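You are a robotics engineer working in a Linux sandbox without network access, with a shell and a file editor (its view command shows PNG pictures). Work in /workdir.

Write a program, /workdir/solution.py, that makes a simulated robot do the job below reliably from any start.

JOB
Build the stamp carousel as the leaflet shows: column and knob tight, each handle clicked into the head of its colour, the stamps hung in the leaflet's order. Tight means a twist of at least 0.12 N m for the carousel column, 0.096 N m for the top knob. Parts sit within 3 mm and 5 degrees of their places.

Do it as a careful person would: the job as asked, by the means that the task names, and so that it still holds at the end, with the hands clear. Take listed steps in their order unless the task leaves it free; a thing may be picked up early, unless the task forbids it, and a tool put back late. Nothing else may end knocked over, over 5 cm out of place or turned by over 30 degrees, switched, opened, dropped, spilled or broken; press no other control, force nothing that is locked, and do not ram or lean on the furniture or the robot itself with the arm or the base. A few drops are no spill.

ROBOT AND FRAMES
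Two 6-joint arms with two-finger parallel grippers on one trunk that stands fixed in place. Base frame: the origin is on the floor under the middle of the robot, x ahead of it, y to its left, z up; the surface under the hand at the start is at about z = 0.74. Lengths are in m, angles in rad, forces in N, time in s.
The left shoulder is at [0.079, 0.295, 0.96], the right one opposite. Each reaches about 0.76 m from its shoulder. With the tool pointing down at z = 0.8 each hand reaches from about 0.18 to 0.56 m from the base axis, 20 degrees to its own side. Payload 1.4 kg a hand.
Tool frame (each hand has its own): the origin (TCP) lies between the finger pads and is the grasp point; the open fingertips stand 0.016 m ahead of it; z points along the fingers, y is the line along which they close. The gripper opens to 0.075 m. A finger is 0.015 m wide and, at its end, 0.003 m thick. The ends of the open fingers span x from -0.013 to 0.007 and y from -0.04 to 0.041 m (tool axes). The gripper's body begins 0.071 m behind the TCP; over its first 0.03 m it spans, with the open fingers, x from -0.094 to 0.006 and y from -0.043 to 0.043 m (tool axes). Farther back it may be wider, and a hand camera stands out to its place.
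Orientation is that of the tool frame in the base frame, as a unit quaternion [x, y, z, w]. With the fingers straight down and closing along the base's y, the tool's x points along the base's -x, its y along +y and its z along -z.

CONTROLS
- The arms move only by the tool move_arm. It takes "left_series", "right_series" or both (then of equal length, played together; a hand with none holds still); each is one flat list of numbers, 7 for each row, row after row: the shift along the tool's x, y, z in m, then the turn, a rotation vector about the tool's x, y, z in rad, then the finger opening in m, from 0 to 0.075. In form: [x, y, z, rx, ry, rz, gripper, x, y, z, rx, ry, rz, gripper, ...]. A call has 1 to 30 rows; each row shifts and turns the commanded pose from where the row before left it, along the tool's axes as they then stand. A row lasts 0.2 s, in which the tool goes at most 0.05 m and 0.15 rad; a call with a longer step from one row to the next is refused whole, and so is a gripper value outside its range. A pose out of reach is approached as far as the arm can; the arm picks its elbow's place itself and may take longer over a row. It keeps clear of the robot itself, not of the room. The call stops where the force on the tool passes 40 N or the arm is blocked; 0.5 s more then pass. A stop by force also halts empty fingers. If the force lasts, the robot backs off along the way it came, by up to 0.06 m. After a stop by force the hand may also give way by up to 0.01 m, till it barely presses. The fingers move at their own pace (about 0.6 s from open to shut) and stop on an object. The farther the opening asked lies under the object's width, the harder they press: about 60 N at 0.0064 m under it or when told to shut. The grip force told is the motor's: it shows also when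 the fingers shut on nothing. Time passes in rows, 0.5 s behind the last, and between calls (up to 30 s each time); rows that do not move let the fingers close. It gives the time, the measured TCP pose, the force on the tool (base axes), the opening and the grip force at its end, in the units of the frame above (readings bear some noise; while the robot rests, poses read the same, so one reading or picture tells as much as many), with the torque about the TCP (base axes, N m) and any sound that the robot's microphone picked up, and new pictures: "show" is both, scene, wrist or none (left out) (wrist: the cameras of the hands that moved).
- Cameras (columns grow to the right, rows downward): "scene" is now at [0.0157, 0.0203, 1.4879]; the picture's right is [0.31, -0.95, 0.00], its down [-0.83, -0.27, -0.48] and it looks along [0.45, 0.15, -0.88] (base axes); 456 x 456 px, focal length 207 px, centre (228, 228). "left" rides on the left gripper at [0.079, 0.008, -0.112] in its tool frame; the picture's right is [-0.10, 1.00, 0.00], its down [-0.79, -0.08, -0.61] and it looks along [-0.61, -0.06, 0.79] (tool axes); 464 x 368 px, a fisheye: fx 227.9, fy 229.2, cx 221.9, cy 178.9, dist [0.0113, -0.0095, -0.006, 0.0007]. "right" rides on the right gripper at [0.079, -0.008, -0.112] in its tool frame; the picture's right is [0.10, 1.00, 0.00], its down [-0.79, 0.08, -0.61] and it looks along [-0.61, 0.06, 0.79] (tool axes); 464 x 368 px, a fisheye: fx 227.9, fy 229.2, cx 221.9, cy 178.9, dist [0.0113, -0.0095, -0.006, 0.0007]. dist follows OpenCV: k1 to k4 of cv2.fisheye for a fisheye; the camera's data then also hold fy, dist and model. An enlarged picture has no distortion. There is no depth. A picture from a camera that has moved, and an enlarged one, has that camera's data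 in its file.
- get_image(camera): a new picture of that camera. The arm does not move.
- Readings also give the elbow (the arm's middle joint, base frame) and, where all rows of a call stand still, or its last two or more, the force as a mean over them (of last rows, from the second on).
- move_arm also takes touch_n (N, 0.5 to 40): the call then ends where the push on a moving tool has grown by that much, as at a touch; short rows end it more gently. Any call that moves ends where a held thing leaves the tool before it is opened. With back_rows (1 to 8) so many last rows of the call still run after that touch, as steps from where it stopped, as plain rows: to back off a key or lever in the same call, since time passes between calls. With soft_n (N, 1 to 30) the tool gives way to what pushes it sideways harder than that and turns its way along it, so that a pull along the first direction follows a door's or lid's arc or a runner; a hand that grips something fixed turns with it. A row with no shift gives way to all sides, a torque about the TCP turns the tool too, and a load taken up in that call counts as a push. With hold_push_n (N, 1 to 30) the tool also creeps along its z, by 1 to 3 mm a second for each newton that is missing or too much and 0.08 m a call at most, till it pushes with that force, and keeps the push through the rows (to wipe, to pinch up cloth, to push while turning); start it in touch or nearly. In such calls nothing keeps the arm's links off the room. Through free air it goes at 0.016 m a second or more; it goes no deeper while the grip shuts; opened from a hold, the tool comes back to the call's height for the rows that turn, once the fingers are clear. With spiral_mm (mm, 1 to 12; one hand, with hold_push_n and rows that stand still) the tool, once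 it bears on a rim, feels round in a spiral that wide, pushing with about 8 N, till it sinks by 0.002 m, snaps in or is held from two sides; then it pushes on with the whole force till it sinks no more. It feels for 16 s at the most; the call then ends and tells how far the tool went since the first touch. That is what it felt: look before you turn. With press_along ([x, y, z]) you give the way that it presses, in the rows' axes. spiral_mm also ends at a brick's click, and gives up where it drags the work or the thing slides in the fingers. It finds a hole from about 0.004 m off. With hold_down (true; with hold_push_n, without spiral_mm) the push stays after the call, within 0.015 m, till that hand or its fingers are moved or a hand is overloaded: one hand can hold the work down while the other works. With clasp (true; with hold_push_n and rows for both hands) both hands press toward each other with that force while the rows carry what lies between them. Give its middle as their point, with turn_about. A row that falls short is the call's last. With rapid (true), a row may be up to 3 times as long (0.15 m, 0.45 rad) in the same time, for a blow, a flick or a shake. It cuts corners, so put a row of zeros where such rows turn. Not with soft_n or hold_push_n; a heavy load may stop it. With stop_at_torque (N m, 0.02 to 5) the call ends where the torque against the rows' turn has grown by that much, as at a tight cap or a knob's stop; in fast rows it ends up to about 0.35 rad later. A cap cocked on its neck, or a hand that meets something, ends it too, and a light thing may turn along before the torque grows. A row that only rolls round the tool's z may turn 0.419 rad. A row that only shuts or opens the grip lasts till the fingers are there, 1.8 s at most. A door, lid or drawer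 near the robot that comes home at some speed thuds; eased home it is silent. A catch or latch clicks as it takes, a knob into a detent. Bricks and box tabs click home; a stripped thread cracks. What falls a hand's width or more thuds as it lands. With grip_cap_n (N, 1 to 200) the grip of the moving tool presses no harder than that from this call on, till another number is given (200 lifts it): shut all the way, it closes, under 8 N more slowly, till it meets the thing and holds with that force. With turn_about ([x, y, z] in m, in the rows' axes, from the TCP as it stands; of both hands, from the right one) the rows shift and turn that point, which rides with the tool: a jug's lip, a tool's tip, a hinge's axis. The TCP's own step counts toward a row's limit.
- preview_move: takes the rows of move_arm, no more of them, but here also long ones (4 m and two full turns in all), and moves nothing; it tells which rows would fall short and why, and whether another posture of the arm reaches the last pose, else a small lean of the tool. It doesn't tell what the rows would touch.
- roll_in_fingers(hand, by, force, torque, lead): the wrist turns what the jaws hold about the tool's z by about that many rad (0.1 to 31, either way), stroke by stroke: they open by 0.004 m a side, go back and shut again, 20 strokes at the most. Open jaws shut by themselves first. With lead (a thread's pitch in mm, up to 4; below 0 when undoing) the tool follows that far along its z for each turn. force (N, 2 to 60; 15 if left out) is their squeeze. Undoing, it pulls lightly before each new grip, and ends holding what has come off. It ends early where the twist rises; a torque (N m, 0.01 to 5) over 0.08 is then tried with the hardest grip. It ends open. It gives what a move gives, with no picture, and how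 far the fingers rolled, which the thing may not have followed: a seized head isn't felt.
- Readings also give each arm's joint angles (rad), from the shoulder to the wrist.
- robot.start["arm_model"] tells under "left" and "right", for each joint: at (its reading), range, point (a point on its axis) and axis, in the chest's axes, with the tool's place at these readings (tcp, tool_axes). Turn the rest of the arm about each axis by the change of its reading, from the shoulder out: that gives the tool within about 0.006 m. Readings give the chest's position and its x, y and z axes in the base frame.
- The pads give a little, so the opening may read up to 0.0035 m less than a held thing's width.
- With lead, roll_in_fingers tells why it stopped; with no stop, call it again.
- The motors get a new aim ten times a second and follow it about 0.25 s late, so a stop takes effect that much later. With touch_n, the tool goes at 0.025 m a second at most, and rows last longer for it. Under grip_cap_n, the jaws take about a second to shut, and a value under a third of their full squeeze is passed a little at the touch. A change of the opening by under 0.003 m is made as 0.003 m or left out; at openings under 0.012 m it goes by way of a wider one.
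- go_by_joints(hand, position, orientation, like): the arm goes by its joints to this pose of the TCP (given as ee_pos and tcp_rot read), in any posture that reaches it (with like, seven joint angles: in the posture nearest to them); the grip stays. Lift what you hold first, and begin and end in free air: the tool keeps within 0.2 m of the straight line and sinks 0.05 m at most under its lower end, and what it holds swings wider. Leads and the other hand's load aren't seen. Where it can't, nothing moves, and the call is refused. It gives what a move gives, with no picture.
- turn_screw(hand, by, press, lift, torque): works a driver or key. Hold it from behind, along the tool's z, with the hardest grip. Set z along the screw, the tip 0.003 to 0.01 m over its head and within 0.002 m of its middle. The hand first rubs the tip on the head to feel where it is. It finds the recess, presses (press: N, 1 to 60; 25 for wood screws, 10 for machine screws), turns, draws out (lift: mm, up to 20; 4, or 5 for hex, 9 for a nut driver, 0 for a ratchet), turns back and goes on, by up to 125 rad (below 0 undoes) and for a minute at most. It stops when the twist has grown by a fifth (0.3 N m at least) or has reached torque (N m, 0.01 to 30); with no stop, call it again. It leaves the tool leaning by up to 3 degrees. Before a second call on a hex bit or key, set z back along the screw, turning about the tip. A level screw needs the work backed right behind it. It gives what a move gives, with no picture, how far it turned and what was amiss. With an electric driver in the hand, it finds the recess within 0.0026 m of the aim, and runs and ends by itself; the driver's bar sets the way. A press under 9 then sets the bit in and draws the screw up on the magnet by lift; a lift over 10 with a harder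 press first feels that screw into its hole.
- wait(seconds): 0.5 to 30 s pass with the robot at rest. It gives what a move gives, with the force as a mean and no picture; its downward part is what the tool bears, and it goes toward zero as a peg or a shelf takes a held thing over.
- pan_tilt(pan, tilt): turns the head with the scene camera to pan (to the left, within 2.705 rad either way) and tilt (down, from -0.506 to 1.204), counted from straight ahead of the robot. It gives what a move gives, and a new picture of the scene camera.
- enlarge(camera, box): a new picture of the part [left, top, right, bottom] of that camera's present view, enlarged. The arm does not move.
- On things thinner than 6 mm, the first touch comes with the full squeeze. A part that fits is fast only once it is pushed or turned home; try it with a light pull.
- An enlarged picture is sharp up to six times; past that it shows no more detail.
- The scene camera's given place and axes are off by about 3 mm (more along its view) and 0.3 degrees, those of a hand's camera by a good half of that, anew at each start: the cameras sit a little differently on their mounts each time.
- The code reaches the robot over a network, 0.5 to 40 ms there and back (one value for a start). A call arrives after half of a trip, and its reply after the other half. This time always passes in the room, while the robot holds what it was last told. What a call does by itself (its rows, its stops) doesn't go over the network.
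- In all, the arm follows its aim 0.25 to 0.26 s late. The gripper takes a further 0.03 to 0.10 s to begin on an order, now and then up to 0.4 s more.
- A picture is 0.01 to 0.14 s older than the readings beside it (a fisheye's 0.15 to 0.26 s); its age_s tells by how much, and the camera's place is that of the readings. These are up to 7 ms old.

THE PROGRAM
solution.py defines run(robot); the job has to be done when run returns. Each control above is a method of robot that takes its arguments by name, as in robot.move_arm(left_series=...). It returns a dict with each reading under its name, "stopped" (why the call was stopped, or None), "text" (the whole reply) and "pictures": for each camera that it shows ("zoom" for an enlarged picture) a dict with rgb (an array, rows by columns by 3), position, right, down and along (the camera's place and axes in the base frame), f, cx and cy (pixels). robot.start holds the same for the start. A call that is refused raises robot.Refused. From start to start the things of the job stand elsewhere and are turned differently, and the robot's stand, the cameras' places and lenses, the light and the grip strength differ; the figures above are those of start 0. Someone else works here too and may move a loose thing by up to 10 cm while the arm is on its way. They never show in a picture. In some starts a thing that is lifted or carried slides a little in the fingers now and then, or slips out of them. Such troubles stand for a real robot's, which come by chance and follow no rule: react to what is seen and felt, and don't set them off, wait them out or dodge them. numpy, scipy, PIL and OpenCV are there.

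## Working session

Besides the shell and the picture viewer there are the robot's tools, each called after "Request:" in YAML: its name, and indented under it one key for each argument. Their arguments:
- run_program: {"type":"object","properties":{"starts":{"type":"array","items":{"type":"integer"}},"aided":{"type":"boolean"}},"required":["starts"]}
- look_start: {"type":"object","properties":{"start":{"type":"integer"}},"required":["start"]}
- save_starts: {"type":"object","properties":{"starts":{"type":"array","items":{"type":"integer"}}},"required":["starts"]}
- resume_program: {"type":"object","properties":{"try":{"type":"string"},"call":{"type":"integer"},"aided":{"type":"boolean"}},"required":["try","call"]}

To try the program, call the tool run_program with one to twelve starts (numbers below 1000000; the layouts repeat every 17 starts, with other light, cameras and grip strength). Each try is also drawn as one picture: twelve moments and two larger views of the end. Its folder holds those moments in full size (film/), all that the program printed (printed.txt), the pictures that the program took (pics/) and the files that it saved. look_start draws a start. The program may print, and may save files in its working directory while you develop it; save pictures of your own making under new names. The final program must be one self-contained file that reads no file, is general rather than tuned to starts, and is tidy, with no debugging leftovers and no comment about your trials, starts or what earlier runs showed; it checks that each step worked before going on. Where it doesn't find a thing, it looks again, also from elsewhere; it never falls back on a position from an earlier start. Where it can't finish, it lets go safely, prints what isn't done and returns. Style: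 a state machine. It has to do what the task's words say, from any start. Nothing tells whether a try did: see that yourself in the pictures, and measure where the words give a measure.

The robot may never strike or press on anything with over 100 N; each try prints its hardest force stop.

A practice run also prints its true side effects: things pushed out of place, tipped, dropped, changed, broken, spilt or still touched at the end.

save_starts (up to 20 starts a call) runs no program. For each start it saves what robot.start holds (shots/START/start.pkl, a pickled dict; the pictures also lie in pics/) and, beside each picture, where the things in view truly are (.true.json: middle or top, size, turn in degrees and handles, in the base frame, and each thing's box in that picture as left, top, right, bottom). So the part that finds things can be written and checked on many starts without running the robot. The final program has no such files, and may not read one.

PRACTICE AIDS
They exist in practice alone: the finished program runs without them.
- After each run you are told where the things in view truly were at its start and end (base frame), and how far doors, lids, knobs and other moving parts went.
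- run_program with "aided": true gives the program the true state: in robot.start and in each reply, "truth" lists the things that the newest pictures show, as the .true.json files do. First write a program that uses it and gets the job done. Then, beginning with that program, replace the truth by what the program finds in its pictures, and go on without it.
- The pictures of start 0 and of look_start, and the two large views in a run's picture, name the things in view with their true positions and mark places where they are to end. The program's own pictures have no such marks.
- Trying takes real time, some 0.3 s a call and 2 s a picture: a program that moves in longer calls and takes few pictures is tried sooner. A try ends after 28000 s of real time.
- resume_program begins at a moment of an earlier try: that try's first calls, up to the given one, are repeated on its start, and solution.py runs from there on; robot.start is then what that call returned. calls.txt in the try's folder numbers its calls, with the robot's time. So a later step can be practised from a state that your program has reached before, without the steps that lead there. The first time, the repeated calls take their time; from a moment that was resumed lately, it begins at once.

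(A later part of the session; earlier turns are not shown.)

```bash
cd /workdir/dev; cat src/30_arm.py
```

```text
# ---------------------------------------------------------------- one arm

class Setback(Exception):
    """A step did not go as meant; the job looks round and takes it up again."""


STIFFNESS = np.array([80, 80, 80, 12, 10, 10])


class Calibration:
    """How the true arm differs from its readings, learnt from sightings by the hand camera.

    A joint has an offset, sags under the arm's weight, gives under its motor's pull (the aim less the reading),
    and has play."""

    BASE, MOUNT, OFFSET, SAG, GIVE, PLAY = (slice(6 * k, 6 * k + 6) for k in range(6))
    USUAL = np.r_[np.zeros(18), 0, 0, 0, 3, 2, 0, -250, -90, -40, -150, -180, -150, 1.5, 0, 0, 1.5, 1.2, 1] / 1000
    SPREAD = np.r_[20, 20, 20, 25, 25, 25, 1.5, 1.5, 1.5, 3, 3, 3, 30, 40, 40, 60, 60, 60,
                   0.1, 1.5, 2, 5, 5, 3, 70, 40, 30, 60, 60, 60, 0.5, 0.1, 0.1, 1.5, 1.5, 1.5] / 1000

    def __init__(self, side):
        self.side, self.sightings = side, []
        self.use(self.USUAL.copy())

    def use(self, x):
        self.x = x
        self.base = moved(np.eye(4), x[self.BASE], SHOULDER[self.side])
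        self.mount = camera_mount(self.side) @ moved(np.eye(4), x[self.MOUNT], np.zeros(3))

    def causes(self, q, pull):
        load = gravity_load(self.side, q)
        return np.array([np.ones(6), load, pull, np.tanh((load / STIFFNESS - pull) / [0.0015, 1, 1, 0.005, 0.005, 0.005])])

    def error(self, causes):
        return (self.x[12:].reshape(4, 6) * causes).sum(0)

    def learn(self, q, pull, camera, info):
        floor = np.diag(np.repeat([0.0004, 0.0015], 3) ** 2)
        info = np.linalg.inv(np.linalg.inv(info + np.eye(6)) + floor)
        self.sightings = self.sightings[:10] + self.sightings[10:][-30:] + [(q, self.causes(q, pull), camera, info)]
        for _ in range(4 if len(self.sightings) < 10 else 1):
            H = np.diag(self.SPREAD ** -2.0)
            b = H @ (self.USUAL - self.x)
            for q, causes, camera, info in self.sightings:
                a = q + self.error(causes)
                own = chain(self.side, a)[0] @ self.mount
                T = self.base @ own
                Jq = np.kron(np.eye(2), self.base[:3, :3]) @ jacobian(self.side, a, own[:3, 3])
                Jb = np.eye(6)
                Jb[:3, 3:] = np.cross(np.eye(3), T[:3, 3] - SHOULDER[self.side]).T
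                J = np.hstack([Jb, np.kron(np.eye(2), T[:3, :3]), *(Jq * cause for cause in causes)])
                miss = np.r_[camera[:3, 3] - T[:3, 3], rotvec(camera[:3, :3] @ T[:3, :3].T)]
                W = info / (1 + miss @ info @ miss / 30)
                H, b = H + J.T @ W @ J, b + J.T @ W @ miss
            self.use(self.x + np.linalg.solve(H, b))


class Arm:
    """Moves one arm in true joint angles (a), making up for its friction and its calibration."""

    LEAST_STEP = np.array([1.0, 7.0, 4.0, 3.0, 3.0, 2.0]) / 1000
    EARLY = np.array([0, 0, 0, 0.4, 0.5, 0.5])
    RESTING = np.array([0.5, 0, 0, 0, 0.3, 0.3])

    # How far a motor's aim must lead its reading, plainly and for each N m of load, and how far that load makes it droop.
    FRICTION, LOAD_FRICTION, DROOP = np.array([(9.5, 7.2, 4.2, 10.1, 11.5, 11.4), (0, 1.9, 1.8, 6, 13, 0), (0, 0.4, 0.5, 1, 6.6, 0)]) / 1000

    def __init__(self, robot, side):
        self.robot, self.side, self.cal = robot, side, Calibration(side)
        self.trim = np.zeros((2, 6))
        self.take_readings(robot.start)
        self.grip, self.weight, self.clicked = min(self.opening, 0.075), 0.0, False
        self.reset_aim()

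    def take_readings(self, reply):
        self.q, self.opening, self.reply = read_joints(self.side, reply), reply[self.side + '_opening'], reply

    @property
    def a(self):
        return self.q + self.cal.error(self.cal.causes(self.q, self.aim - self.q))

    @property
    def T(self):
        return self.pose_at(self.a)

    @property
    def camera(self):
        return self.T @ self.cal.mount

    def pose_at(self, a):
        return self.cal.base @ chain(self.side, a)[0]

    def room_to_move(self, a):
        q = a - self.cal.x[Calibration.OFFSET]
        return np.minimum(q - LOWEST, HIGHEST - q)

    def joints_for(self, T, spare=0.035):
        a = inverse_chain(self.side, inv(self.cal.base) @ T)
        return np.where(np.all(self.room_to_move(a) > spare, -1)[..., None], a, np.nan)

    def send(self, aims, grip, **options):
        """Command the motors through these angles. Long steps are split, and no rounding of a row is left to add up."""
        rows = []
        for aim in aims:
            aim = np.clip(aim, LOWEST - [0, 0, 0.08, 0, 0, 0] + 0.004, HIGHEST - 0.004)
            for count in range(1, 40):
                T = chain(self.side, np.linspace(self.aim, aim, count + 1))[0]
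                steps = inv(T[:-1]) @ T[1:]
                if norm(steps[:, :3, 3]).max() < 0.048 and norm(rotvec(steps[:, :3, :3])).max() < 0.145:
                    break
            for goal in T[1:]:
                step = inv(self.told) @ goal
                rows.append(np.r_[step[:3, 3], rotvec(step[:3, :3]), grip].round(4))
                self.told = self.told @ pose(rot(rows[-1][3:6]), rows[-1][:3])
            self.aim = aim
        self.grip = grip
        for first in range(0, len(rows), 30):
            self.take_readings(self.robot.move_arm(**{self.side + '_series': np.ravel(rows[first:first + 30]).tolist()}, **options))
            self.clicked |= any(word in str(self.reply.get('heard')) for word in ('snap', 'click'))
            if self.reply['stopped']:
                reason = self.reply['stopped']
                self.reset_aim()
                raise Setback('the %s arm stopped: %s' % (self.side, reason))

    def reset_aim(self):
        """Set the commanded pose to where the arm is."""
        T = chain(self.side, self.q)[0]
        position, orientation = T[:3, 3].round(4), Rot.from_matrix(T[:3, :3]).as_quat().round(4)
        self.aim, self.told = self.q, pose(Rot.from_quat(orientation).as_matrix(), position)
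        with suppress(self.robot.Refused):
            self.take_readings(self.robot.go_by_joints(hand=self.side, position=position.tolist(), orientation=orientation.tolist()))

    def aim_for(self, a, force, way):
        """The aims that bring the joints to these true angles, each moving its way, while the tool gives a force."""
        torque, load = jacobian(self.side, a)[:3].T @ (force + self.weight * UP), gravity_load(self.side, a)
        pull = torque / STIFFNESS
        lead = way * (self.FRICTION + self.LOAD_FRICTION * np.abs(load - torque)) - self.DROOP * load
        lead += (self.trim * [1 + way, 1 - way]).mean(0)
        return a + pull + lead - self.cal.error(self.cal.causes(a - self.cal.x[Calibration.OFFSET], pull))

    def follow(self, path, grip=None, force=(0, 0, 0), dwell=2, **options):
        """Lead each motor past its friction along true joint angles. Gives what each fell short by, and its last run."""
        aims, way, now, run = [], self.RESTING, self.a, np.zeros(6)
        for a in path:
            step = np.where(np.abs(a - now) > 0.0007, a - now, 0)
            way = np.where(step, np.sign(step), way)
            now, run = now + step, np.where(step * run < 0, 0, run) + step
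            aims.append(self.aim_for(now, force, way))
        aims = list(aims + self.EARLY * np.diff([*path, path[-1]], axis=0))
        aims += [aims[-1]] * dwell + [self.aim_for(now, force, self.RESTING)]
        self.send(aims, self.grip if grip is None else grip, **options)
        return now - self.a, run

    def move(self, path, grip=None, least=0.008, gain=0.1, **options):
        """Follow a path through free air, and learn the friction from what it falls short by."""
        short, run = self.follow(path, grip, **options)
        if np.abs(short).max() > 0.04:
            self.reset_aim()
            raise Setback('the %s arm did not get to where it was sent' % self.side)
        self.trim = np.clip(self.trim + gain * np.clip(short, -0.008, 0.008) * [run > least, run < -least], -0.01, 0.01)

    def line(self, T, about=(0, 0, 0), step=0.006, partly=False):
        """Joint angles on a straight way to the tool pose T, or on as much of it as is in reach."""
        path = self.joints_for(slide(self.T, T, about, step), 0.0)
        reached = ~np.isnan(path).any(1)
        if not (partly or reached.all()):
            raise Setback('a straight move is out of reach of the %s arm' % self.side)
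        return path[reached] if reached.any() else self.a[None]

    def settle(self, T, about=(0, 0, 0), within=0.0006, tries=5):
        """Bring a point of the tool over its place in T by small steps of as few joints as will do."""
        scale, trim = np.array([1, 1, 0.35, 0.04, 0.04, 0.02]), self.trim
        for left in range(tries, -1, -1):
            now = self.T
            miss = scale * np.r_[carry(T, about) - carry(now, about), rotvec(T[:3, :3] @ now[:3, :3].T)]
            if not left or norm(miss[:3]) < within and norm(miss[3:]) < 0.001:
                break
            a = self.a
            J = scale[:, None] * (np.kron(np.eye(2), self.cal.base[:3, :3]) @
                                  jacobian(self.side, a, carry(chain(self.side, a)[0], about)))
            steps = []
            for used in (np.arange(1, 64)[:, None] >> np.arange(6)) & 1:
                step = np.linalg.lstsq(J * used, miss, rcond=None)[0] * used
                doubt = used * (0.001 + np.maximum(self.LEAST_STEP - np.abs(step), 0))
                steps.append((np.sum((J @ step - miss) ** 2) + np.sum((J * doubt) ** 2), step))
            self.move([a + min(steps, key=lambda entry: entry[0])[1]], least=0.001, gain=0.4)
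        self.trim = trim
        return norm(miss[:3]) < 1.5 * within

    def take_aim(self, tip, goal, within=0.0004):
        """Set the arm so that the shoulder alone would lower a point of the tool to the goal. Gives the angles there.

        Short steps stick, so a joint that is off backs away and takes a run-up."""
        extra = np.zeros(6)
        for left in range(8, -1, -1):
            a = self.a
            point = carry(chain(self.side, a)[0], tip)
            J = self.cal.base[:3, :3] @ jacobian(self.side, a, point)[:3]
            levers = np.cross(unit(J[:, 0]), unit(J[:, 1])) @ J
            used = [0, 1, 3 if abs(levers[3]) > 0.5 * abs(levers[2]) else 2]
            step = np.zeros(6)
            step[used] = np.linalg.solve(J[:, used], goal - carry(self.cal.base, point))
            if np.abs(step).max() > 0.08:
                raise Setback('the %s arm is not where it should be' % self.side)
            levers[:2] = norm(J[:, 0]), 0
            off = np.abs(step * levers) > within * (1 + (left < 4) / 2)
            if not left or not off.any():
                return a + step * (np.arange(6) == 1)
            run_up = 0.004 * off * np.where(J[2] > 0.02, 1, -1)
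            self.follow([a + (step + extra) * off + k * run_up for k in (3, 3, 2, 1, 0)], dwell=1)
            extra += 0.5 * off * np.clip(a + step - self.a, -0.008, 0.008)

    def paced(self, corners, step=0.035, turn=0.12):
        """Joint angles for each row through the corners, easing in and out."""
        corners = np.array([self.a, *corners])
        fine = np.concatenate([corners[:1]] + [np.linspace(a, b, 9)[1:] for a, b in zip(corners, corners[1:])])
        T = chain(self.side, fine)[0]
        steps = inv(T[:-1]) @ T[1:]
        time = np.r_[0, np.cumsum(np.maximum(norm(steps[:, :3, 3]) / step, norm(rotvec(steps[:, :3, :3])) / turn) + 1e-9)]
        t = np.linspace(0, 1, int(time[-1] * 1.2) + 3)[1:]
        t = time[-1] * (t - 0.8 * np.sin(2 * np.pi * t) / (2 * np.pi) * np.abs(1 - 2 * t))
        return np.stack([np.interp(t, time, fine[:, j]) for j in range(6)], 1)

    def set_grip(self, opening, **options):
        self.send([self.aim] * 2, opening, **options)
```

```bash
cd /workdir/dev; cat src/35_planning.py src/40_eyes.py
```

```text
# ---------------------------------------------------------------- planning

LEANS, HEADINGS = np.radians([*range(-140, 141, 5), 52.5, 57.5]), np.radians(np.arange(0, 360, 10))
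RISE, HANG = 0.02 * UP, 0.0586
PLATFORM, NEXT_BENCH = (Slab((200, 1000, 200), []), pose(p=(0.078, 0, 0.675))), Slab((900, 400, 80), [])

# Where a part may be gripped, best first: the height on its axis, how far that point lies ahead of the TCP,
# and the gap beside it for each open finger.
GRIPS = {HEAD: [(13, 8, 5), (19, 12, 4)], COLLAR: [(7, 11.5, 5)], KNOB: [(21, 7, 5), (22, 11, 4)],
         WHEEL: [(14, 9, 5), (18, 11, 5)], FOOT: [(29, 11, 5)], COLUMN: [(80, 8.5, 5), (60, 8.5, 4), (40, 9.5, 3.5)],
         HANDLE: [(51.5, 8, 5), (52, 11, 3.5), (27, 10, 5), (27, 12.5, 2.5)], STAMP: [(66, 9, 5), (66, 11, 3.5), (41, 10, 4)]}


@cache
def hand_balls(opening):
    """Balls (x, y, z, radius) that stand for the hand, in the tool frame; those farther back are padded more."""
    balls = [(x, y, -0.083, 0.012) for x in np.linspace(-0.082, -0.006, 4) for y in (-0.033, 0, 0.033)]
    balls += [(-0.044, 0, -0.125, 0.04), (-0.044, 0, -0.175, 0.04), (0.04, 0, -0.125, 0.014)]
    balls += [(0.088 + x, y, -0.124 + z, 0.008) for y in (-0.015, 0, 0.015)
              for x, z in ((0.0015, 0.01), (0.01, -0.0015), (-0.0015, -0.01), (-0.01, 0.0015))]
    for z in np.array([15, 12, 8.5, 4.5, 0, -6, -13, -21, -30, -40, -50, -60]) / 1000:
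        x0, x1, y0, y1 = (np.interp(-z, -FINGER[:, 0], column) for column in FINGER.T[1:])
        r = (y1 - y0) / 2
        balls += [(x, s * (opening / 2 + y0 + r), z, r) for s in (1, -1) for x in np.linspace(x0 - r, x1 + r, 5)]
    balls = np.array(balls)
    balls[:, 3] += 0.035 * np.maximum(-balls[:, 2] - 0.01, 0)
    return balls


def skin_balls(shape, T=np.eye(4)):
    P = carry(T, shape.skin)
    return np.c_[P, np.zeros(len(P))]


def backed(T, by):
    return T @ pose(p=-by * UP)


def hanging(wheel, slot, out=HANG, up=0.0):
    """The pose of a stamp at a slot of the wheel, so far from its middle and so far over its rest."""
    return wheel.T @ pose(rot(UP * slot * np.pi / 3)) @ pose(p=(out, 0, Wheel.THICK - 0.0537 + up))


def way_off(wheel, slot):
    return (hanging(wheel, slot, 0.1, 0.011) - hanging(wheel, slot))[:3, 3]


class Grasp:
    """A way to hold a part, whatever its spin: which grip of its shape, and the lean against its axis."""

    def __init__(self, arm, shape, grip, lean):
        self.arm, self.shape, self.grip, self.lean = arm, shape, grip, lean
        self.height, self.depth, gap = np.array(GRIPS[shape][grip]) / 1000
        self.width = 2 * shape.radius_at(self.height)
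        self.opening = max(self.width + 2 * gap, 0.0125)
        self.back = max(0.045, (shape.length - self.height - self.depth + 0.026) * (abs(lean) < 0.3))

    def tool(self, heading):
        """The tool's pose in the part's frame."""
        return pose(tool_axes(heading, self.lean), self.height * UP) @ pose(p=(0.001, 0, -self.depth))

    def suits(self, T):
        """Whether the tool can point down steeply enough with the part at T."""
        return (T @ self.tool(HEADINGS))[:, 2, 2].min() < -0.5


class Room:
    """What is known of the table, and which moves are free on it."""

    def __init__(self):
        parts = [Part('leaflet', LEAFLET, 'paper'), Part('block', BLOCK, 'wood'), Part('foot', FOOT, 'black'),
                 Part('wheel', WHEEL, 'grey'), *(Part(colour + ' head', HEAD, colour) for colour in ORDER),
                 *(Part(colour + ' handle', HANDLE, colour) for colour in ORDER), Part('collar', COLLAR, 'brass'),
                 Part('knob', KNOB, 'black'), Part('column', COLUMN, 'steel')]
        self.parts = {part.name: part for part in parts}
        self.fences, self.ground = [PLATFORM], None

    def __getitem__(self, name):
        return self.parts[name]

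    def join(self, colour):
        """Make one part of a head and the handle that is clicked into it."""
        stamp = Part(colour + ' stamp', STAMP, colour, self.parts.pop(colour + ' head').T)
        del self.parts[colour + ' handle']
        self.parts[stamp.name] = stamp

    def group(self, part):
        """The parts that move as one with this one."""
        return [other for other in self.parts.values() if other is part or other.built and part.built]

    def loose(self):
        return [part for part in self.parts.values() if part.shape in GRIPS and not part.built]

    def missing(self):
        return [part for part in self.parts.values() if part.T is None]

    def items(self, skip=()):
        return [part.item for part in self.parts.values() if part.T is not None and part not in skip]

    def stake_out(self):
        """Take the ground that the parts lie on as safe table, and fence off the work beside it."""
        places = np.array([part.place[:2] for part in self.parts.values() if part.T is not None and part.shape is not LEAFLET])
        self.ground = np.array([places.min(0), places.max(0) + [0, 0.06]])
        self.fences = [PLATFORM, (NEXT_BENCH, pose(p=(0.5, self.ground[1, 1] + 0.245, TABLE)))]

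    @contextmanager
    def fenced(self, item):
        """Plan as if one more thing stood on the table."""
        self.fences.append(item)
        yield
        self.fences.pop()

    def inland(self, P):
        """How far points lie inside the safe ground."""
        return np.minimum(P[..., :2] - self.ground[0], self.ground[1] - P[..., :2]).min(-1)

    def grid(self):
        return np.stack(np.meshgrid(*(np.arange(low, high, 0.01) for low, high in self.ground.T), [0]), -1).reshape(-1, 3)

    @staticmethod
    def space(P, items, heights=(0.01, 0.025, 0.12)):
        """How far the items are from an upright line through each point."""
        return np.min([shape.distance(carry(inv(T), P + (TABLE + z) * UP)) for shape, T in items for z in heights], 0)

    def spots(self, part, allowed, count=50):
        """Points of the table with the most room round them, and how much room each has."""
        P = self.grid()
        room = np.minimum(np.minimum(self.inland(P) + 0.01, 0.1), self.space(P, self.items([part]) + self.fences)) * allowed(P)
        found, merit = [], np.where(room > 0.03, room - 0.05 * P[:, 0], -np.inf)
        while len(found) < count and merit.max() > -np.inf:
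            k = merit.argmax()
            found.append((P[k], room[k]))
            merit[norm(P - P[k]) < 0.032] = -np.inf
        return found

    def places(self, part, tilt, worth, allowed):
        """Free poses for a part on the table, best first; worth() rates the part where it is supposed to be."""
        here, start, found = part.T, part.place, []
        for spot, free in self.spots(part, allowed):
            cost = 0.5 * np.exp((0.035 - free) / 0.015) + 0.3 * norm(flat(spot - start))
            for yaw in np.arange(12 if tilt else 1) * np.pi / 6:
                T = part.shape.resting(tilt, yaw)
                part.T = T = shifted(T, flat(spot - carry(T, part.shape.middle)))
                if self.gap(T[None], skin_balls(part.shape), [part], None)[0] > 0.012 and self.inland(part.place) > 0.015:
                    found.append((worth() - cost, T))
        part.T = here
        return best_first(found)

    def gap(self, T, balls, skip=(), floor=TABLE):
        """For each frame, the least gap between its balls and the things, up to 0.03."""
        P = np.swapaxes(T[:, :3, :3] @ balls[:, :3].T + T[:, :3, 3:], 1, 2)
        return self.gap_at(P, np.broadcast_to(balls[:, 3], P.shape[:2]), skip, floor)

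    def gap_at(self, P, radius, skip=(), floor=TABLE):
        gap = np.minimum(P[..., 2] - (floor or 0) - radius, 0.03)
        low, high = (P - radius[..., None]).min((0, 1)) - 0.03, (P + radius[..., None]).max((0, 1)) + 0.03
        for shape, T in self.items(skip) + self.fences:
            middle = carry(T, shape.middle)
            if np.all((middle > low - shape.size) & (middle < high + shape.size)):
                near = np.square(P - middle).sum(-1) < np.square(shape.size + radius + 0.03)
                gap[near] = np.minimum(gap[near], shape.distance(carry(inv(T), P[near])) - radius[near])
        return gap.min(-1)

    def link_gap(self, arm, a, skip=()):
        _, points, _ = chain(arm.side, a)
        t = np.linspace(0, 1, 6)[:, None]
        P = carry(arm.cal.base, points[:, 2, None] * t + points[:, 3, None] * (1 - t))
        return self.gap_at(P, np.full(P.shape[:2], 0.055), skip)

    def rate(self, grasp, part, T, way=RISE, floor=-7.0):
        """How good the grasp is at each heading with the part at T and a way out: 0 is ideal, and -inf where it can't be."""
        arm, tool, skip = grasp.arm, T @ grasp.tool(HEADINGS), [] if T is part.T else [part]
        merit = np.full(len(HEADINGS), -np.inf)
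        ok = (tool[:, 2, 2] < -0.45) & (np.abs(tool[:, 2, 1]) < 0.7)
        if not ok.any():
            return merit
        ways = np.stack([tool, backed(tool, 0.02), backed(tool, grasp.back), shifted(tool, way)])
        a = arm.joints_for(ways)
        ok &= ~np.isnan(a).any((0, 2))
        if not ok.any():
            return merit
        spare = arm.room_to_move(a[:, ok]).min(0) / [0.1, 0.1, 0.3, 0.12, 0.12, 0.15]
        merit[ok] = -np.exp(-spare).sum(1) - 0.5 * (1 + tool[ok, 2, 2]) - 3 * tool[ok, 2, 1] ** 2 - 0.15 * grasp.grip
        merit[ok] -= 0.04 * (a[0, ok, 4] ** 2 + a[0, ok, 5] ** 2)
        ok &= merit > floor
        if ok.any():
            balls = hand_balls(grasp.opening)
            parts = [self.gap(way[ok], balls[which], skip) for way, which in
                     ((ways[0], balls[:, 2] > -0.025), (ways[0], balls[:, 2] < -0.025), (ways[1], ...), (ways[2], ...))]
            gaps = np.array(parts + [self.link_gap(arm, a[0, ok], skip)])
            merit[ok] -= (2 * np.exp(-gaps / np.array([0.0015, 0.003, 0.002, 0.003, 0.005])[:, None])).max(0)
        return np.where(ok & (merit > floor), merit, -np.inf)

    def grasps(self, arms, part, T, leans=LEANS, way=RISE):
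        """The grasps that work with the part at T, with their merits, best first."""
        found = [Grasp(arm, part.shape, grip, lean) for arm in arms for grip in range(len(GRIPS[part.shape])) for lean in leans]
        return best_first([(self.rate(grasp, part, T, way).max(), grasp) for grasp in found])

    def match(self, grasps, part, T, least=-np.inf):
        """The best of these rated grasps that also works with the part at T, and its merit there and here."""
        best = least, None
        for merit, grasp in grasps:
            if merit - 0.4 > best[0]:
                best = max(best, (merit + self.rate(grasp, part, T).max(), grasp), key=lambda entry: entry[0])
        return best

    def route(self, arm, goal, opening, load=(), skip=()):
        """Corners of a way to the joint angles goal on which the hand and its load stay clear of everything."""
        def raised(a):
            T = arm.pose_at(a)
            inward = unit(flat(SHOULDER[arm.side] - T[:3, 3]))
            tried = arm.joints_for(np.array([shifted(T, up * UP + pull * inward) for up in (0.025, 0.05, 0.09, 0.14, 0.2)
                                             for pull in (0, 0.4 * up, 0.8 * up + 0.02)]), 0.02).reshape(5, 3, 6)
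            return [a] + [next(b for b in row if not np.isnan(b).any()) for row in tried if not np.isnan(row).all()]

        start = arm.a
        balls = np.vstack([hand_balls(round(opening, 3)), *load])
        routes = [np.array([start, a, (a + b) / 2 + bend, b, goal]) for a in raised(start) for b in raised(goal)
                  for bend in np.array([0, 0.12, 0.3, 0.6])[:, None] * [0, -1, 0.6, 0.4, 0, 0]]
        t = np.linspace(0, 1, 9)[1:, None]
        paths = np.array([np.concatenate([r[:1]] + [a + t * (b - a) for a, b in zip(r, r[1:])]) for r in routes])
        tools = arm.pose_at(paths)
        runs = np.cumsum(np.pad(norm(np.diff(tools[..., :3, 3], axis=1)) + 0.1 * norm(np.diff(paths, axis=1)), [(0, 0), (1, 0)]), 1)
        costs = runs[:, -1] + 9 * (arm.room_to_move(paths[:, 1:-1]).min((1, 2)) < -0.01)
        if len(load):
            costs += 2 * np.maximum(tools[..., 2, 3].max(1) - tools[:, [0, -1], 2, 3].max(1), 0)
        best = np.inf, None
        for k in np.argsort(costs):
            if costs[k] > best[0]:
                break
            along = np.linspace(0, runs[k, -1], int(runs[k, -1] / 0.012) + 2)
            path = np.stack([np.interp(along, runs[k] + 1e-9 * np.arange(runs.shape[1]), q) for q in paths[k].T], 1)
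            tool = arm.pose_at(path)
            gap = np.minimum(self.gap(tool, balls, skip, TABLE + 0.01), self.link_gap(arm, path, skip))
            need = np.minimum(0.027, np.minimum(gap[0] + 0.3 * along, gap[-1] + 0.3 * along[::-1]) - 0.001)
            lack = np.maximum(need - gap, 0) / (np.maximum(need, 0) + 0.003)
            cost = costs[k] + 2 * lack.max() + 6 * lack.max() ** 2
            if len(load):
                cost += 5 * np.maximum(0.02 - self.inland(tool[:, :3, 3]), 0).sum() * along[1] / 0.03
            if cost < best[0]:
                best = cost, routes[k], lack.max()
        if best[2] > 0.7:
            raise Setback('no free way for the %s arm' % arm.side)
        return best[1][1:]
# ---------------------------------------------------------------- keeping track of the table

LEVEL = [0.004, 0.004, 1e-4, 1e-3, 1e-3, 0.08]
SQUARE = np.array([(1, 1, 0), (1, -1, 0), (-1, 1, 0), (-1, -1, 0)])

# The least merit at which a part counts as found in a plan view.
SURE = {COLUMN: 0.3, KNOB: 0.55}


class Eyes:
    """Brings the room up to date from pictures. One arm is at work at a time, and holds one part at the most."""

    def __init__(self, robot):
        self.robot, self.room = robot, Room()
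        self.arms = [Arm(robot, side) for side in ('left', 'right')]
        self.arm = self.held = self.grasp = self.hold = None

    def others(self, skip=()):
        if self.held:
            self.held.T = self.arm.T @ self.hold
        return self.room.items(skip)

    def enlarged(self, view, P):
        """An enlarged picture that shows these points."""
        by_hand, uv = view.dist is not None, view.project(P) + 0.5
        half = np.clip(np.ptp(uv, axis=0).max(), view.size[0] / 5.5, view.size.min()) / 2
        middle = np.clip((uv.min(0) + uv.max(0)) / 2, half, view.size - half)
        box = [float(v) for v in (*(middle - half), *(middle + half))]
        zoom = View(self.robot.enlarge(camera=self.arm.side if by_hand else 'scene', box=box)['pictures']['zoom'])
        zoom.T = view.T @ inv(view.told) @ zoom.told
        if by_hand:
            zoom.mask_hand(self.arm.T, self.arm.opening)
        return zoom

    def plan_view(self, view):
        tiles = [(x, y, 0.75) + 0.15 * SQUARE for x in (0.33, 0.62) for y in (-0.28, -0.02, 0.24, 0.5)]
        if self.room['leaflet'].T is None:
            tiles.append((0.7, 0.15, 0.85) + 0.3 * SQUARE)
        return Plan([view] + [self.enlarged(view, tile) for tile in tiles if view.shows(view.project(tile.mean(0)))])

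    def follow_carousel(self, plan):
        """Refine the pose of what is built, and strike off stamps that no longer hang on it."""
        foot = self.room['foot']
        if self.sight(foot, [plan]) < 0.5 and self.sight(foot, [plan], 0.11) < 0.5:
            return
        stamps = [part for part in self.room.group(foot) if part.shape is STAMP]
        turns = [turned(np.eye(4), UP * k * np.pi / 3, foot.place) for k in range(6)]
        M = max(turns, key=lambda M: sum(plan.shows_bulb(stamp, M @ stamp.T) for stamp in stamps))
        for part in self.room.group(foot):
            part.T = M @ part.T
        for stamp in stamps:
            if not plan.shows_bulb(stamp, stamp.T):
                stamp.T, stamp.built = None, False

    def confirm(self, plan):
        """The parts that the plan view doesn't show where they were thought to be."""
        room, unseen = self.room, []
        begun = len(room.group(room['foot'])) > 1
        if begun:
            self.follow_carousel(plan)
        for part in room.parts.values():
            if part.T is None:
                unseen.append(part)
            elif not (part.shape is LEAFLET or part.built and begun):
                merit, T = plan.judge(*part.item, room.items([part]), plan.paint_of(part))
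                if merit * part.trust(T) < SURE.get(part.shape, 0.5):
                    unseen.append(part)
                elif apart(part.shape, T, part.T) > 0.0015 or part.shape is WHEEL:
                    part.T = T
        return unseen

    def seek(self, plan, parts):
        """Find these parts in a plan view; one that isn't found keeps its pose only if that is out of sight."""
        room, parts = self.room, list(parts)
        for item in room.items(parts):
            plan.claim(*item)
        while parts:
            others, part = room.items(parts), parts.pop(0)
            holes = [room['block'].T @ pose(p=(x, y, 0.006)) for x, y, _, _ in BLOCK.marks
                     if part.shape is HANDLE and room['block'].T is not None]
            merit, T = plan.find(part, others, holes)
            if merit > SURE.get(part.shape, 0.45):
                part.T = T
                plan.claim(*part.item)
            elif part.T is not None and (plan.hidden(part, others) < 0.15 or part.trust(part.T) < 1):
                part.T = None

    def look(self, reach=0):
        """Take a picture with the hand, and correct the arm by the things that it shows."""
        arm, others = self.arm, self.others()
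        picture = arm.reply['pictures'].get(arm.side) or self.robot.get_image(camera=arm.side)['pictures'][arm.side]
        view = View(picture, arm.camera)
        view.mask_hand(arm.T, arm.opening)
        anchors = self.room.items([self.room['leaflet'], self.room['column'], self.held])
        support, info, T = locate(view, anchors, others, reach)
        if support < 0.65 and not reach:
            wide = locate(view, anchors, others, 12)
            support, info, T = wide if wide[0] > support + 0.15 else (support, info, T)
        if support > 0.5:
            arm.cal.learn(arm.q, arm.aim - arm.q, T, info)
            arm.cal.base = T @ inv(arm.camera) @ arm.cal.base
        view.T = arm.camera
        return view

    def sight(self, part, views, reach=0.015):
        """Refine the pose of a part that is at rest, and tell how well the pictures bear it out."""
        group = self.room.group(part)
        plain = [member for member in group if member.shape is not COLUMN and member is not self.held] or group
        others, lead = self.others(plain), max(plain, key=lambda member: member.shape.radius)
        if lead.shape is COLUMN:
            starts = [(0.006, np.linspace(-0.06, 0.06, 13), others, 0.0005)]
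        else:
            starts = [None, (reach, np.linspace(-0.5, 0.5, 15), others, max(0.0012, reach / 40))]
        best = 0.3, np.eye(4)
        for start in starts:
            M = search(views, *lead.item, *start)[1] @ inv(lead.T) if start else np.eye(4)
            fine, support, _ = fit(views, [(member.shape, M @ member.T) for member in plain], carry(M, lead.place), LEVEL,
                                   others, (2, 2) if lead.shape is COLUMN else (6, 4, 2, 2))
            if support > best[0] + 0.1:
                best = support, fine @ M
            if support > 0.72:
                break
        for member in group:
            member.T = best[1] @ member.T
        return best[0]

    def check_hold(self, views):
        """Refine the pose of the held part in the hand. Its depth is kept unless it has clearly slid."""
        part, tool = self.held, self.arm.T
        others, about = self.others([part]), carry(part.T, self.grasp.height * UP)

        def refit(T, depth, tilt):
            M, support, _ = fit(views, [(part.shape, T)], about, [0.003, 0.002, depth, 0.003, tilt, 0.003], others,
                                (10, 8, 5, 3, 2, 2), tool[:3, :3])
            return support, M @ T

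        support, T = refit(part.T, 0.002, 0.05)
        if support < 0.6:
            slides = np.array([x * tool[:3, 0] + z * tool[:3, 2] for x in np.linspace(-0.012, 0.012, 25) for z in np.linspace(-0.004, 0.016, 14)])
            tilts = [turned(part.T, tilt * tool[:3, 1], about) for tilt in np.linspace(-0.5, 0.5, 21)]
            matches = np.array([views[0].match(part.shape, tilted, slides, others) for tilted in tilts])
            k, j = np.unravel_index(matches.argmax(), matches.shape)
            wide = refit(shifted(tilts[k], slides[j]), 0.002, 0.05)
            support, T = wide if wide[0] > support + 0.15 else (support, T)
        M = T @ inv(part.T)
        if abs((carry(M, about) - about) @ tool[:3, 2]) < 0.0018 and norm(rotvec(M[:3, :3])) * part.shape.length < 0.0012:
            support, T = refit(part.T, 0.00005, 0.003)
        if support < 0.35:
            raise Setback('the %s is not in the fingers as it was' % part.name)
        part.T, self.hold = T, inv(tool) @ T
        return support
```

```bash
cd /workdir/dev; cat src/45_hands.py
```

```text
# ---------------------------------------------------------------- taking and putting

PARKED = {'left': np.array([0.55, -0.1, 1.75, 1.35, 0, 0]), 'right': np.array([-0.55, -0.1, 1.75, 1.35, 0, 0])}

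# Tool poses to look from: x, y (for the left arm), z, heading, lean and sideways lean.
FIRST_LOOKS = ((0.36, 0.3, 0.9, 0, 0, 0), (0.36, 0.15, 0.87, 1.0, 0, 0.3), (0.4, 0.02, 0.9, -1.1, 0.1, -0.2),
               (0.33, 0.12, 0.88, -0.3, -0.25, 0.45), (0.42, 0.12, 0.89, 0, 0.75, 0), (0.38, 0.2, 0.86, -1.3, 0.4, 0))
SECOND_LOOKS = ((0.46, 0.4, 0.95, -1.4, 0, 0), (0.42, 0.12, 0.96, 0.3, 0, 0), (0.47, 0.2, 0.95, -1.2, 0, 0))

# The force in N with which a part is borne; the foot is only lightened, to slide easily.
WEIGHTS = {COLUMN: 1.8, WHEEL: 1.2, FOOT: 8.0}


class Hands(Eyes):
    """The skills of which the job is made."""

    def __init__(self, robot):
        super().__init__(robot)
        self.heading, self.aloft, self.way_out = None, False, []

    def use(self, arm):
        """Make this the arm at work, and park the other."""
        for other in self.arms:
            if other is not arm and np.abs(other.a - PARKED[other.side]).max() > 0.15:
                known = self.room.ground is not None
                other.move(other.paced(self.room.route(other, PARKED[other.side], other.grip) if known else [PARKED[other.side]]))
        self.arm = arm

    def travel(self, tool, opening=None):
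        arm = self.arm
        arm.cal.use(arm.cal.x)
        goal = arm.joints_for(tool, 0.0)
        if np.isnan(goal).any():
            raise Setback('a pose is out of reach of the %s arm' % arm.side)
        self.way_out = []
        if self.held:
            corners = self.room.route(arm, goal, arm.opening, [skin_balls(self.held.shape, self.hold)], [self.held])
            arm.move(arm.paced(corners, 0.022, 0.1), show='wrist')
        else:
            arm.move(arm.paced(self.room.route(arm, goal, opening or arm.grip)), opening, show='wrist')

    def viewpoints(self, arm, looks):
        """Go to each of these poses that is free, in turn."""
        self.use(arm)
        s = 1 if arm.side == 'left' else -1
        for x, y, z, heading, lean, aside in looks:
            out = np.arctan2(s * y - SHOULDER[arm.side][1], x - SHOULDER[arm.side][0])
            tool = pose(rot(s * aside * bearing(out)) @ tool_axes(out + s * heading, lean), (x, s * y, z))
            if not np.isnan(arm.joints_for(tool)).any() and self.room.gap(tool[None], hand_balls(0.075))[0] > 0.025:
                self.travel(tool, 0.075)
                yield

    def calibrate(self, arm):
        for _ in self.viewpoints(arm, FIRST_LOOKS):
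            self.look((40, 40, 20, 20, 12)[min(len(arm.cal.sightings), 4)])

    def survey(self):
        """Bring the whole room up to date with the head's camera."""
        self.use(None)
        plan = self.plan_view(View(self.robot.pan_tilt(pan=0.15, tilt=0.95)['pictures']['scene']))
        self.seek(plan, self.confirm(plan))

    def scout(self):
        """Look for the missing parts with the hands' cameras."""
        for arm in self.arms:
            for _ in self.viewpoints(arm, SECOND_LOOKS):
                self.seek(self.plan_view(self.look()), self.room.missing())
                if not self.room.missing():
                    return

    def take(self, part, grasp, heading=None):
        """Close the fingers on a part, after a look at it from close by."""
        arm, planned = grasp.arm, part.T
        self.use(arm)
        if heading is None:
            heading = self.room.rate(grasp, part, planned).argmax()
        G, self.grasp = grasp.tool(HEADINGS[heading]), grasp
        self.travel(backed(planned @ G, grasp.back), grasp.opening)
        if self.sight(part, [self.look()]) < (0.4 if part.shape is COLUMN else 0.55):
            part.misses.append(planned)
            raise Setback('the %s is not where it was' % part.name)
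        if apart(part.shape, part.T, planned) > 0.004 and self.room.rate(grasp, part, part.T)[heading] < -4:
            raise Setback('the %s lies otherwise than was thought' % part.name)
        tool, tips = part.T @ G, 0.012 * UP
        self.way_out = [backed(tool, grasp.back)]
        above = backed(tool, grasp.back - 0.025)
        arm.move(arm.line(above))
        arm.settle(above, tips, 0.0008, 3)
        arm.move(arm.line(tool, step=0.004), least=1)
        arm.settle(tool, tips, 0.0008, 2)
        arm.set_grip(0.0, grip_cap_n=200)
        if abs(arm.opening + 0.0015 - grasp.width) > 0.003:
            if arm.opening < 0.002:
                part.misses.append(part.T)
                part.built = part.shape is FOOT
            raise Setback('the fingers did not close well on the %s' % part.name)
        self.held, self.heading, self.hold = part, heading, inv(arm.T) @ part.T
        at, axis = carry(self.hold, grasp.height * UP), self.hold[:3, 2]
        self.hold = moved(self.hold, np.r_[0, -at[1], 0, swing(axis, unit(axis * [1, 0, 1]))], at)
        part.misses = []

    def pick(self, part, grasp):
        self.take(part, grasp)
        arm = self.arm
        arm.weight = WEIGHTS.get(part.shape, 0.0)
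        arm.move(arm.line(shifted(arm.T, RISE), step=0.005), least=1)
        self.aloft, self.way_out = True, []

    def release(self, T=None):
        """Let go of the held part, which is then at T, and draw the hand back."""
        arm, part = self.arm, self.held
        arm.weight = 0.0
        arm.follow([arm.a], dwell=1)
        part.T = arm.T @ self.hold if T is None else T
        self.held, self.aloft, self.way_out = None, False, [backed(arm.T, self.grasp.back)]
        arm.set_grip(self.grasp.opening, grip_cap_n=200)
        arm.move(arm.line(self.way_out[0], partly=True), least=1, show='wrist')
        self.way_out = []

    def spun(self, goal, way=RISE):
        """The goal for the held part, turned about its own axis as suits the arm best."""
        merit = self.room.rate(self.grasp, self.held, goal, way)
        if merit.max() == -np.inf:
            raise Setback('the %s cannot be put there' % self.held.name)
        return goal @ pose(rot(UP * (HEADINGS[merit.argmax()] - HEADINGS[self.heading])))

    def carry_to(self, T):
        """Bring the held part to the pose T and look at it there."""
        self.travel(T @ inv(self.hold))
        self.way_out = [self.arm.T]
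        return self.look()

    def has_slid(self):
        """Whether the part sits in the fingers too far from how it was taken for a fine fit."""
        return apart(self.held.shape, self.hold, inv(self.grasp.tool(HEADINGS[self.heading]))) > 0.012

    def put(self, goal, checked=True):
        """Set the held part down on the table."""
        part, arm, goal = self.held, self.arm, self.spun(goal)
        view = self.carry_to(shifted(goal, RISE))
        try:
            self.check_hold([view])
        except Setback:
            if checked:
                raise
        if self.has_slid():
            goal = shifted(part.T, (TABLE - part.shape.lowest(part.T)) * UP)
        arm.follow(arm.line(shifted(goal, -0.001 * UP) @ inv(self.hold), step=0.004))
        self.release(shifted(goal, flat(carry(arm.T @ self.hold, part.shape.bulb) - carry(goal, part.shape.bulb))))
        if self.sight(part, [self.look()]) < (0.4 if part.shape is COLUMN else 0.55):
            part.T = None
            raise Setback('the %s did not stay where it was put' % part.name)

    def drag(self, part, grasp, heading, site):
        """Slide a heavy part over the table."""
        self.take(part, grasp, heading)
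        arm, start, way = self.arm, self.arm.T, flat(site - part.place)
        arm.weight = WEIGHTS[part.shape]
        arm.follow([arm.a])
        for share in np.linspace(0, 1, int(norm(way) / 0.03) + 2)[1:]:
            arm.move(arm.line(shifted(start, share * way + 0.001 * UP), step=0.004), least=1, force=2 * unit(way))
        self.release(pose(p=flat(carry(arm.T @ self.hold, self.grasp.height * UP)) + TABLE * UP))
        self.sight(part, [self.look()])

    def height_on(self, base):
        return carry(inv(base.T) @ self.arm.T, self.hold[:3, 3])[2]

    def lower(self, base, height, force=0.0):
        """Move the held part along the axis of another to a height on it, and tell how far over that it stays."""
        arm, now = self.arm, self.arm.T @ self.hold
        goal = turned(now, swing(now[:3, 2], base.T[:3, 2]), now[:3, 3])
        goal[:3, 3] = carry(base.T, height * UP)
        arm.follow(arm.line(goal @ inv(self.hold), self.hold[:3, 3], 0.0025), force=-force * UP)
        return self.height_on(base) - height

    def aim_at(self, base, height):
        """Correct the held part and the part under it by a close-up of where they will meet."""
        part, view, box = self.held, self.look(), 0.022 * SQUARE
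        views = [view, self.enlarged(view, np.vstack([part.place + box, carry(base.T, (height - 0.02) * UP) + box]))]
        self.check_hold(views)
        if self.has_slid():
            raise Setback('the %s has slid in the fingers' % part.name)
        if not base.built and self.sight(base, views) < 0.5:
            base.misses.append(base.T)
            raise Setback('the %s is not where it was' % base.name)

    def enter(self, base, clear, mouth, depth=0.004):
        """Bring the held part over another, which it clears and then meets at these heights, and find the way into or onto it."""
        arm = self.arm
        self.travel(self.spun(base.T @ pose(p=mouth * UP), (clear - mouth) * UP) @ pose(p=(clear - mouth) * UP) @ inv(self.hold))
        self.way_out = [arm.T]
        for attempt in range(8):
            if attempt % 2 == 0:
                if attempt:
                    self.lower(base, mouth + 0.005)
                self.aim_at(base, clear)
            self.lower(base, mouth + 0.005)
            aside = 0.001 * bearing(2.4 * attempt) * (attempt > 2)
            there = arm.take_aim(self.hold[:3, 3], carry(base.T, (mouth - 0.001) * UP) + aside)
            arm.follow(np.linspace(arm.a, there, 4)[1:])
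            if self.lower(base, mouth - depth, 1.0) < depth / 2:
                self.aloft = False
                return
        raise Setback('the %s does not go onto the %s' % (self.held.name, base.name))

    def twist(self, base, to, pitch=0.0, force=0.0):
        """Turn the hand about the axis of a part till the wrist is at an angle; gives the torque that it met."""
        arm, now = self.arm, self.arm.T @ self.hold
        by = arm.cal.x[Calibration.OFFSET][5] + to - arm.a[5]
        turns = np.linspace(0, by, int(abs(by) / 0.13) + 2)[1:, None]
        start = turned(now, swing(now[:3, 2], UP), now[:3, 3])
        poses = pose(rot(turns * UP) @ start[:3, :3], flat(base.place) + (now[2, 3] + pitch * turns / (2 * np.pi)) * UP)
        path = arm.joints_for(poses @ inv(self.hold), 0.0)
        if np.isnan(path).any():
            raise Setback('the hand cannot turn round the %s' % base.name)
        return np.sign(by) * arm.follow(path, force=-force * UP)[0][5] * STIFFNESS[5] / 1.15

    def screw(self, base, pitch, turns, squeeze, torque):
        """Turn the held part clockwise, stroke by stroke, till it withstands a torque at three more angles of the wrist.

        The fingers squeeze only so hard that they slip before anything is strained."""
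        arm, proofs, strokes = self.arm, 0, int(1.7 * turns) + 2
        for stroke in range(strokes + 16):
            start, *stops = ((1.85, 0.9, 0.0, -0.9, -1.85), (-1.0, -1.3), (0.2, -0.1), (1.4, 1.1))[proofs]
            height, arm.weight = self.height_on(base), 0.0
            arm.set_grip(self.grasp.opening + 0.002, grip_cap_n=200)
            self.twist(base, start)
            self.lower(base, height)
            arm.set_grip(0.0, grip_cap_n=min(squeeze * 1.2 ** max(stroke - strokes - proofs, 0), 200))
            if arm.opening < self.grasp.width - 0.005:
                raise Setback('the %s is no longer between the fingers' % self.held.name)
            self.hold = inv(arm.T) @ shifted(arm.T @ self.hold, (height - self.height_on(base)) * UP)
            proofs = proofs + 1 if any(self.twist(base, stop, pitch, 2.0) > torque for stop in stops) else 0
            if proofs == 4:
                return
        raise Setback('the %s does not get tight' % self.held.name)

    def press(self, base, seat, forces):
        """Push the held part home, harder and harder; tells whether it clicked."""
        for force in forces:
            if not self.arm.clicked:
                self.lower(base, seat, force)
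        return self.arm.clicked

    def hang(self, wheel, slot):
        """Slide the held stamp's neck into a slot of the wheel, and lower its ball onto the wheel."""
        arm, stamp, neck = self.arm, self.held, self.hold[:3, 3] + 0.04 * self.hold[:3, 2]
        spin = inv(hanging(wheel, slot)) @ self.spun(hanging(wheel, slot), way_off(wheel, slot))

        def at(out, up):
            return hanging(wheel, slot, out, up) @ spin

        def off(out):
            return carry(inv(hanging(wheel, slot, out)) @ arm.T, neck)

        self.carry_to(at(0.1, 0.011))
        for attempt in range(4):
            arm.move(arm.line(at(0.089, 0.011) @ inv(self.hold)), show='wrist')
            view = self.look()
            self.sight(wheel, [view])
            self.check_hold([view, self.enlarged(view, stamp.place - 0.03 * UP + 0.03 * SQUARE)])
            if self.has_slid():
                raise Setback('the %s has slid in the fingers' % stamp.name)
            neck = carry(self.hold, 0.04 * UP)
            arm.move(arm.line(at(0.084, 0.011) @ inv(self.hold), step=0.003), least=1)
            arm.settle(at(0.084, 0.011) @ inv(self.hold), neck, 0.001, 2)
            arm.follow(arm.line(at(HANG, 0.008) @ inv(self.hold), step=0.002))
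            if off(HANG)[0] < 0.006:
                break
        else:
            raise Setback('the %s does not go into its slot' % stamp.name)
        self.way_out.insert(0, arm.T)
        arm.settle(at(HANG, 0.005) @ inv(self.hold), neck, 0.0007, 3)
        arm.follow(arm.line(at(HANG, -0.001) @ inv(self.hold), step=0.002))
        self.release(shifted(at(HANG, 0), flat(carry(arm.T, neck) - at(HANG, 0)[:3, 3])))
        view = self.look()
        self.sight(wheel, [view])
        if self.sight(stamp, [view, self.enlarged(view, stamp.place + 0.03 * SQUARE)]) < 0.5:
            stamp.T = None
            raise Setback('the %s does not hang in its slot' % stamp.name)

    def get_clear(self, allowed):
        """After a setback: back out of whatever the hand was doing, and set down what it still holds."""
        arm, part = self.arm, self.held
        if part and self.aloft and arm.opening < 0.002:
            self.release()
            part.T = None
        elif part and not self.aloft:
            self.release()
        elif not part and self.way_out:
            arm.set_grip(self.grasp.opening)
        while self.way_out:
            arm.follow(arm.line(self.way_out.pop(0), partly=True))
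        if self.held:
            places = [(merit - 2 * (k > 0), T) for k, tilt in enumerate(part.shape.tilts)
                      for merit, T in self.room.places(part, tilt, lambda: self.room.rate(self.grasp, part, part.T.copy()).max(), allowed)]
            if not places:
                raise Setback('no place to set the %s down' % part.name)
            self.put(best_first(places)[0][1], checked=False)
```

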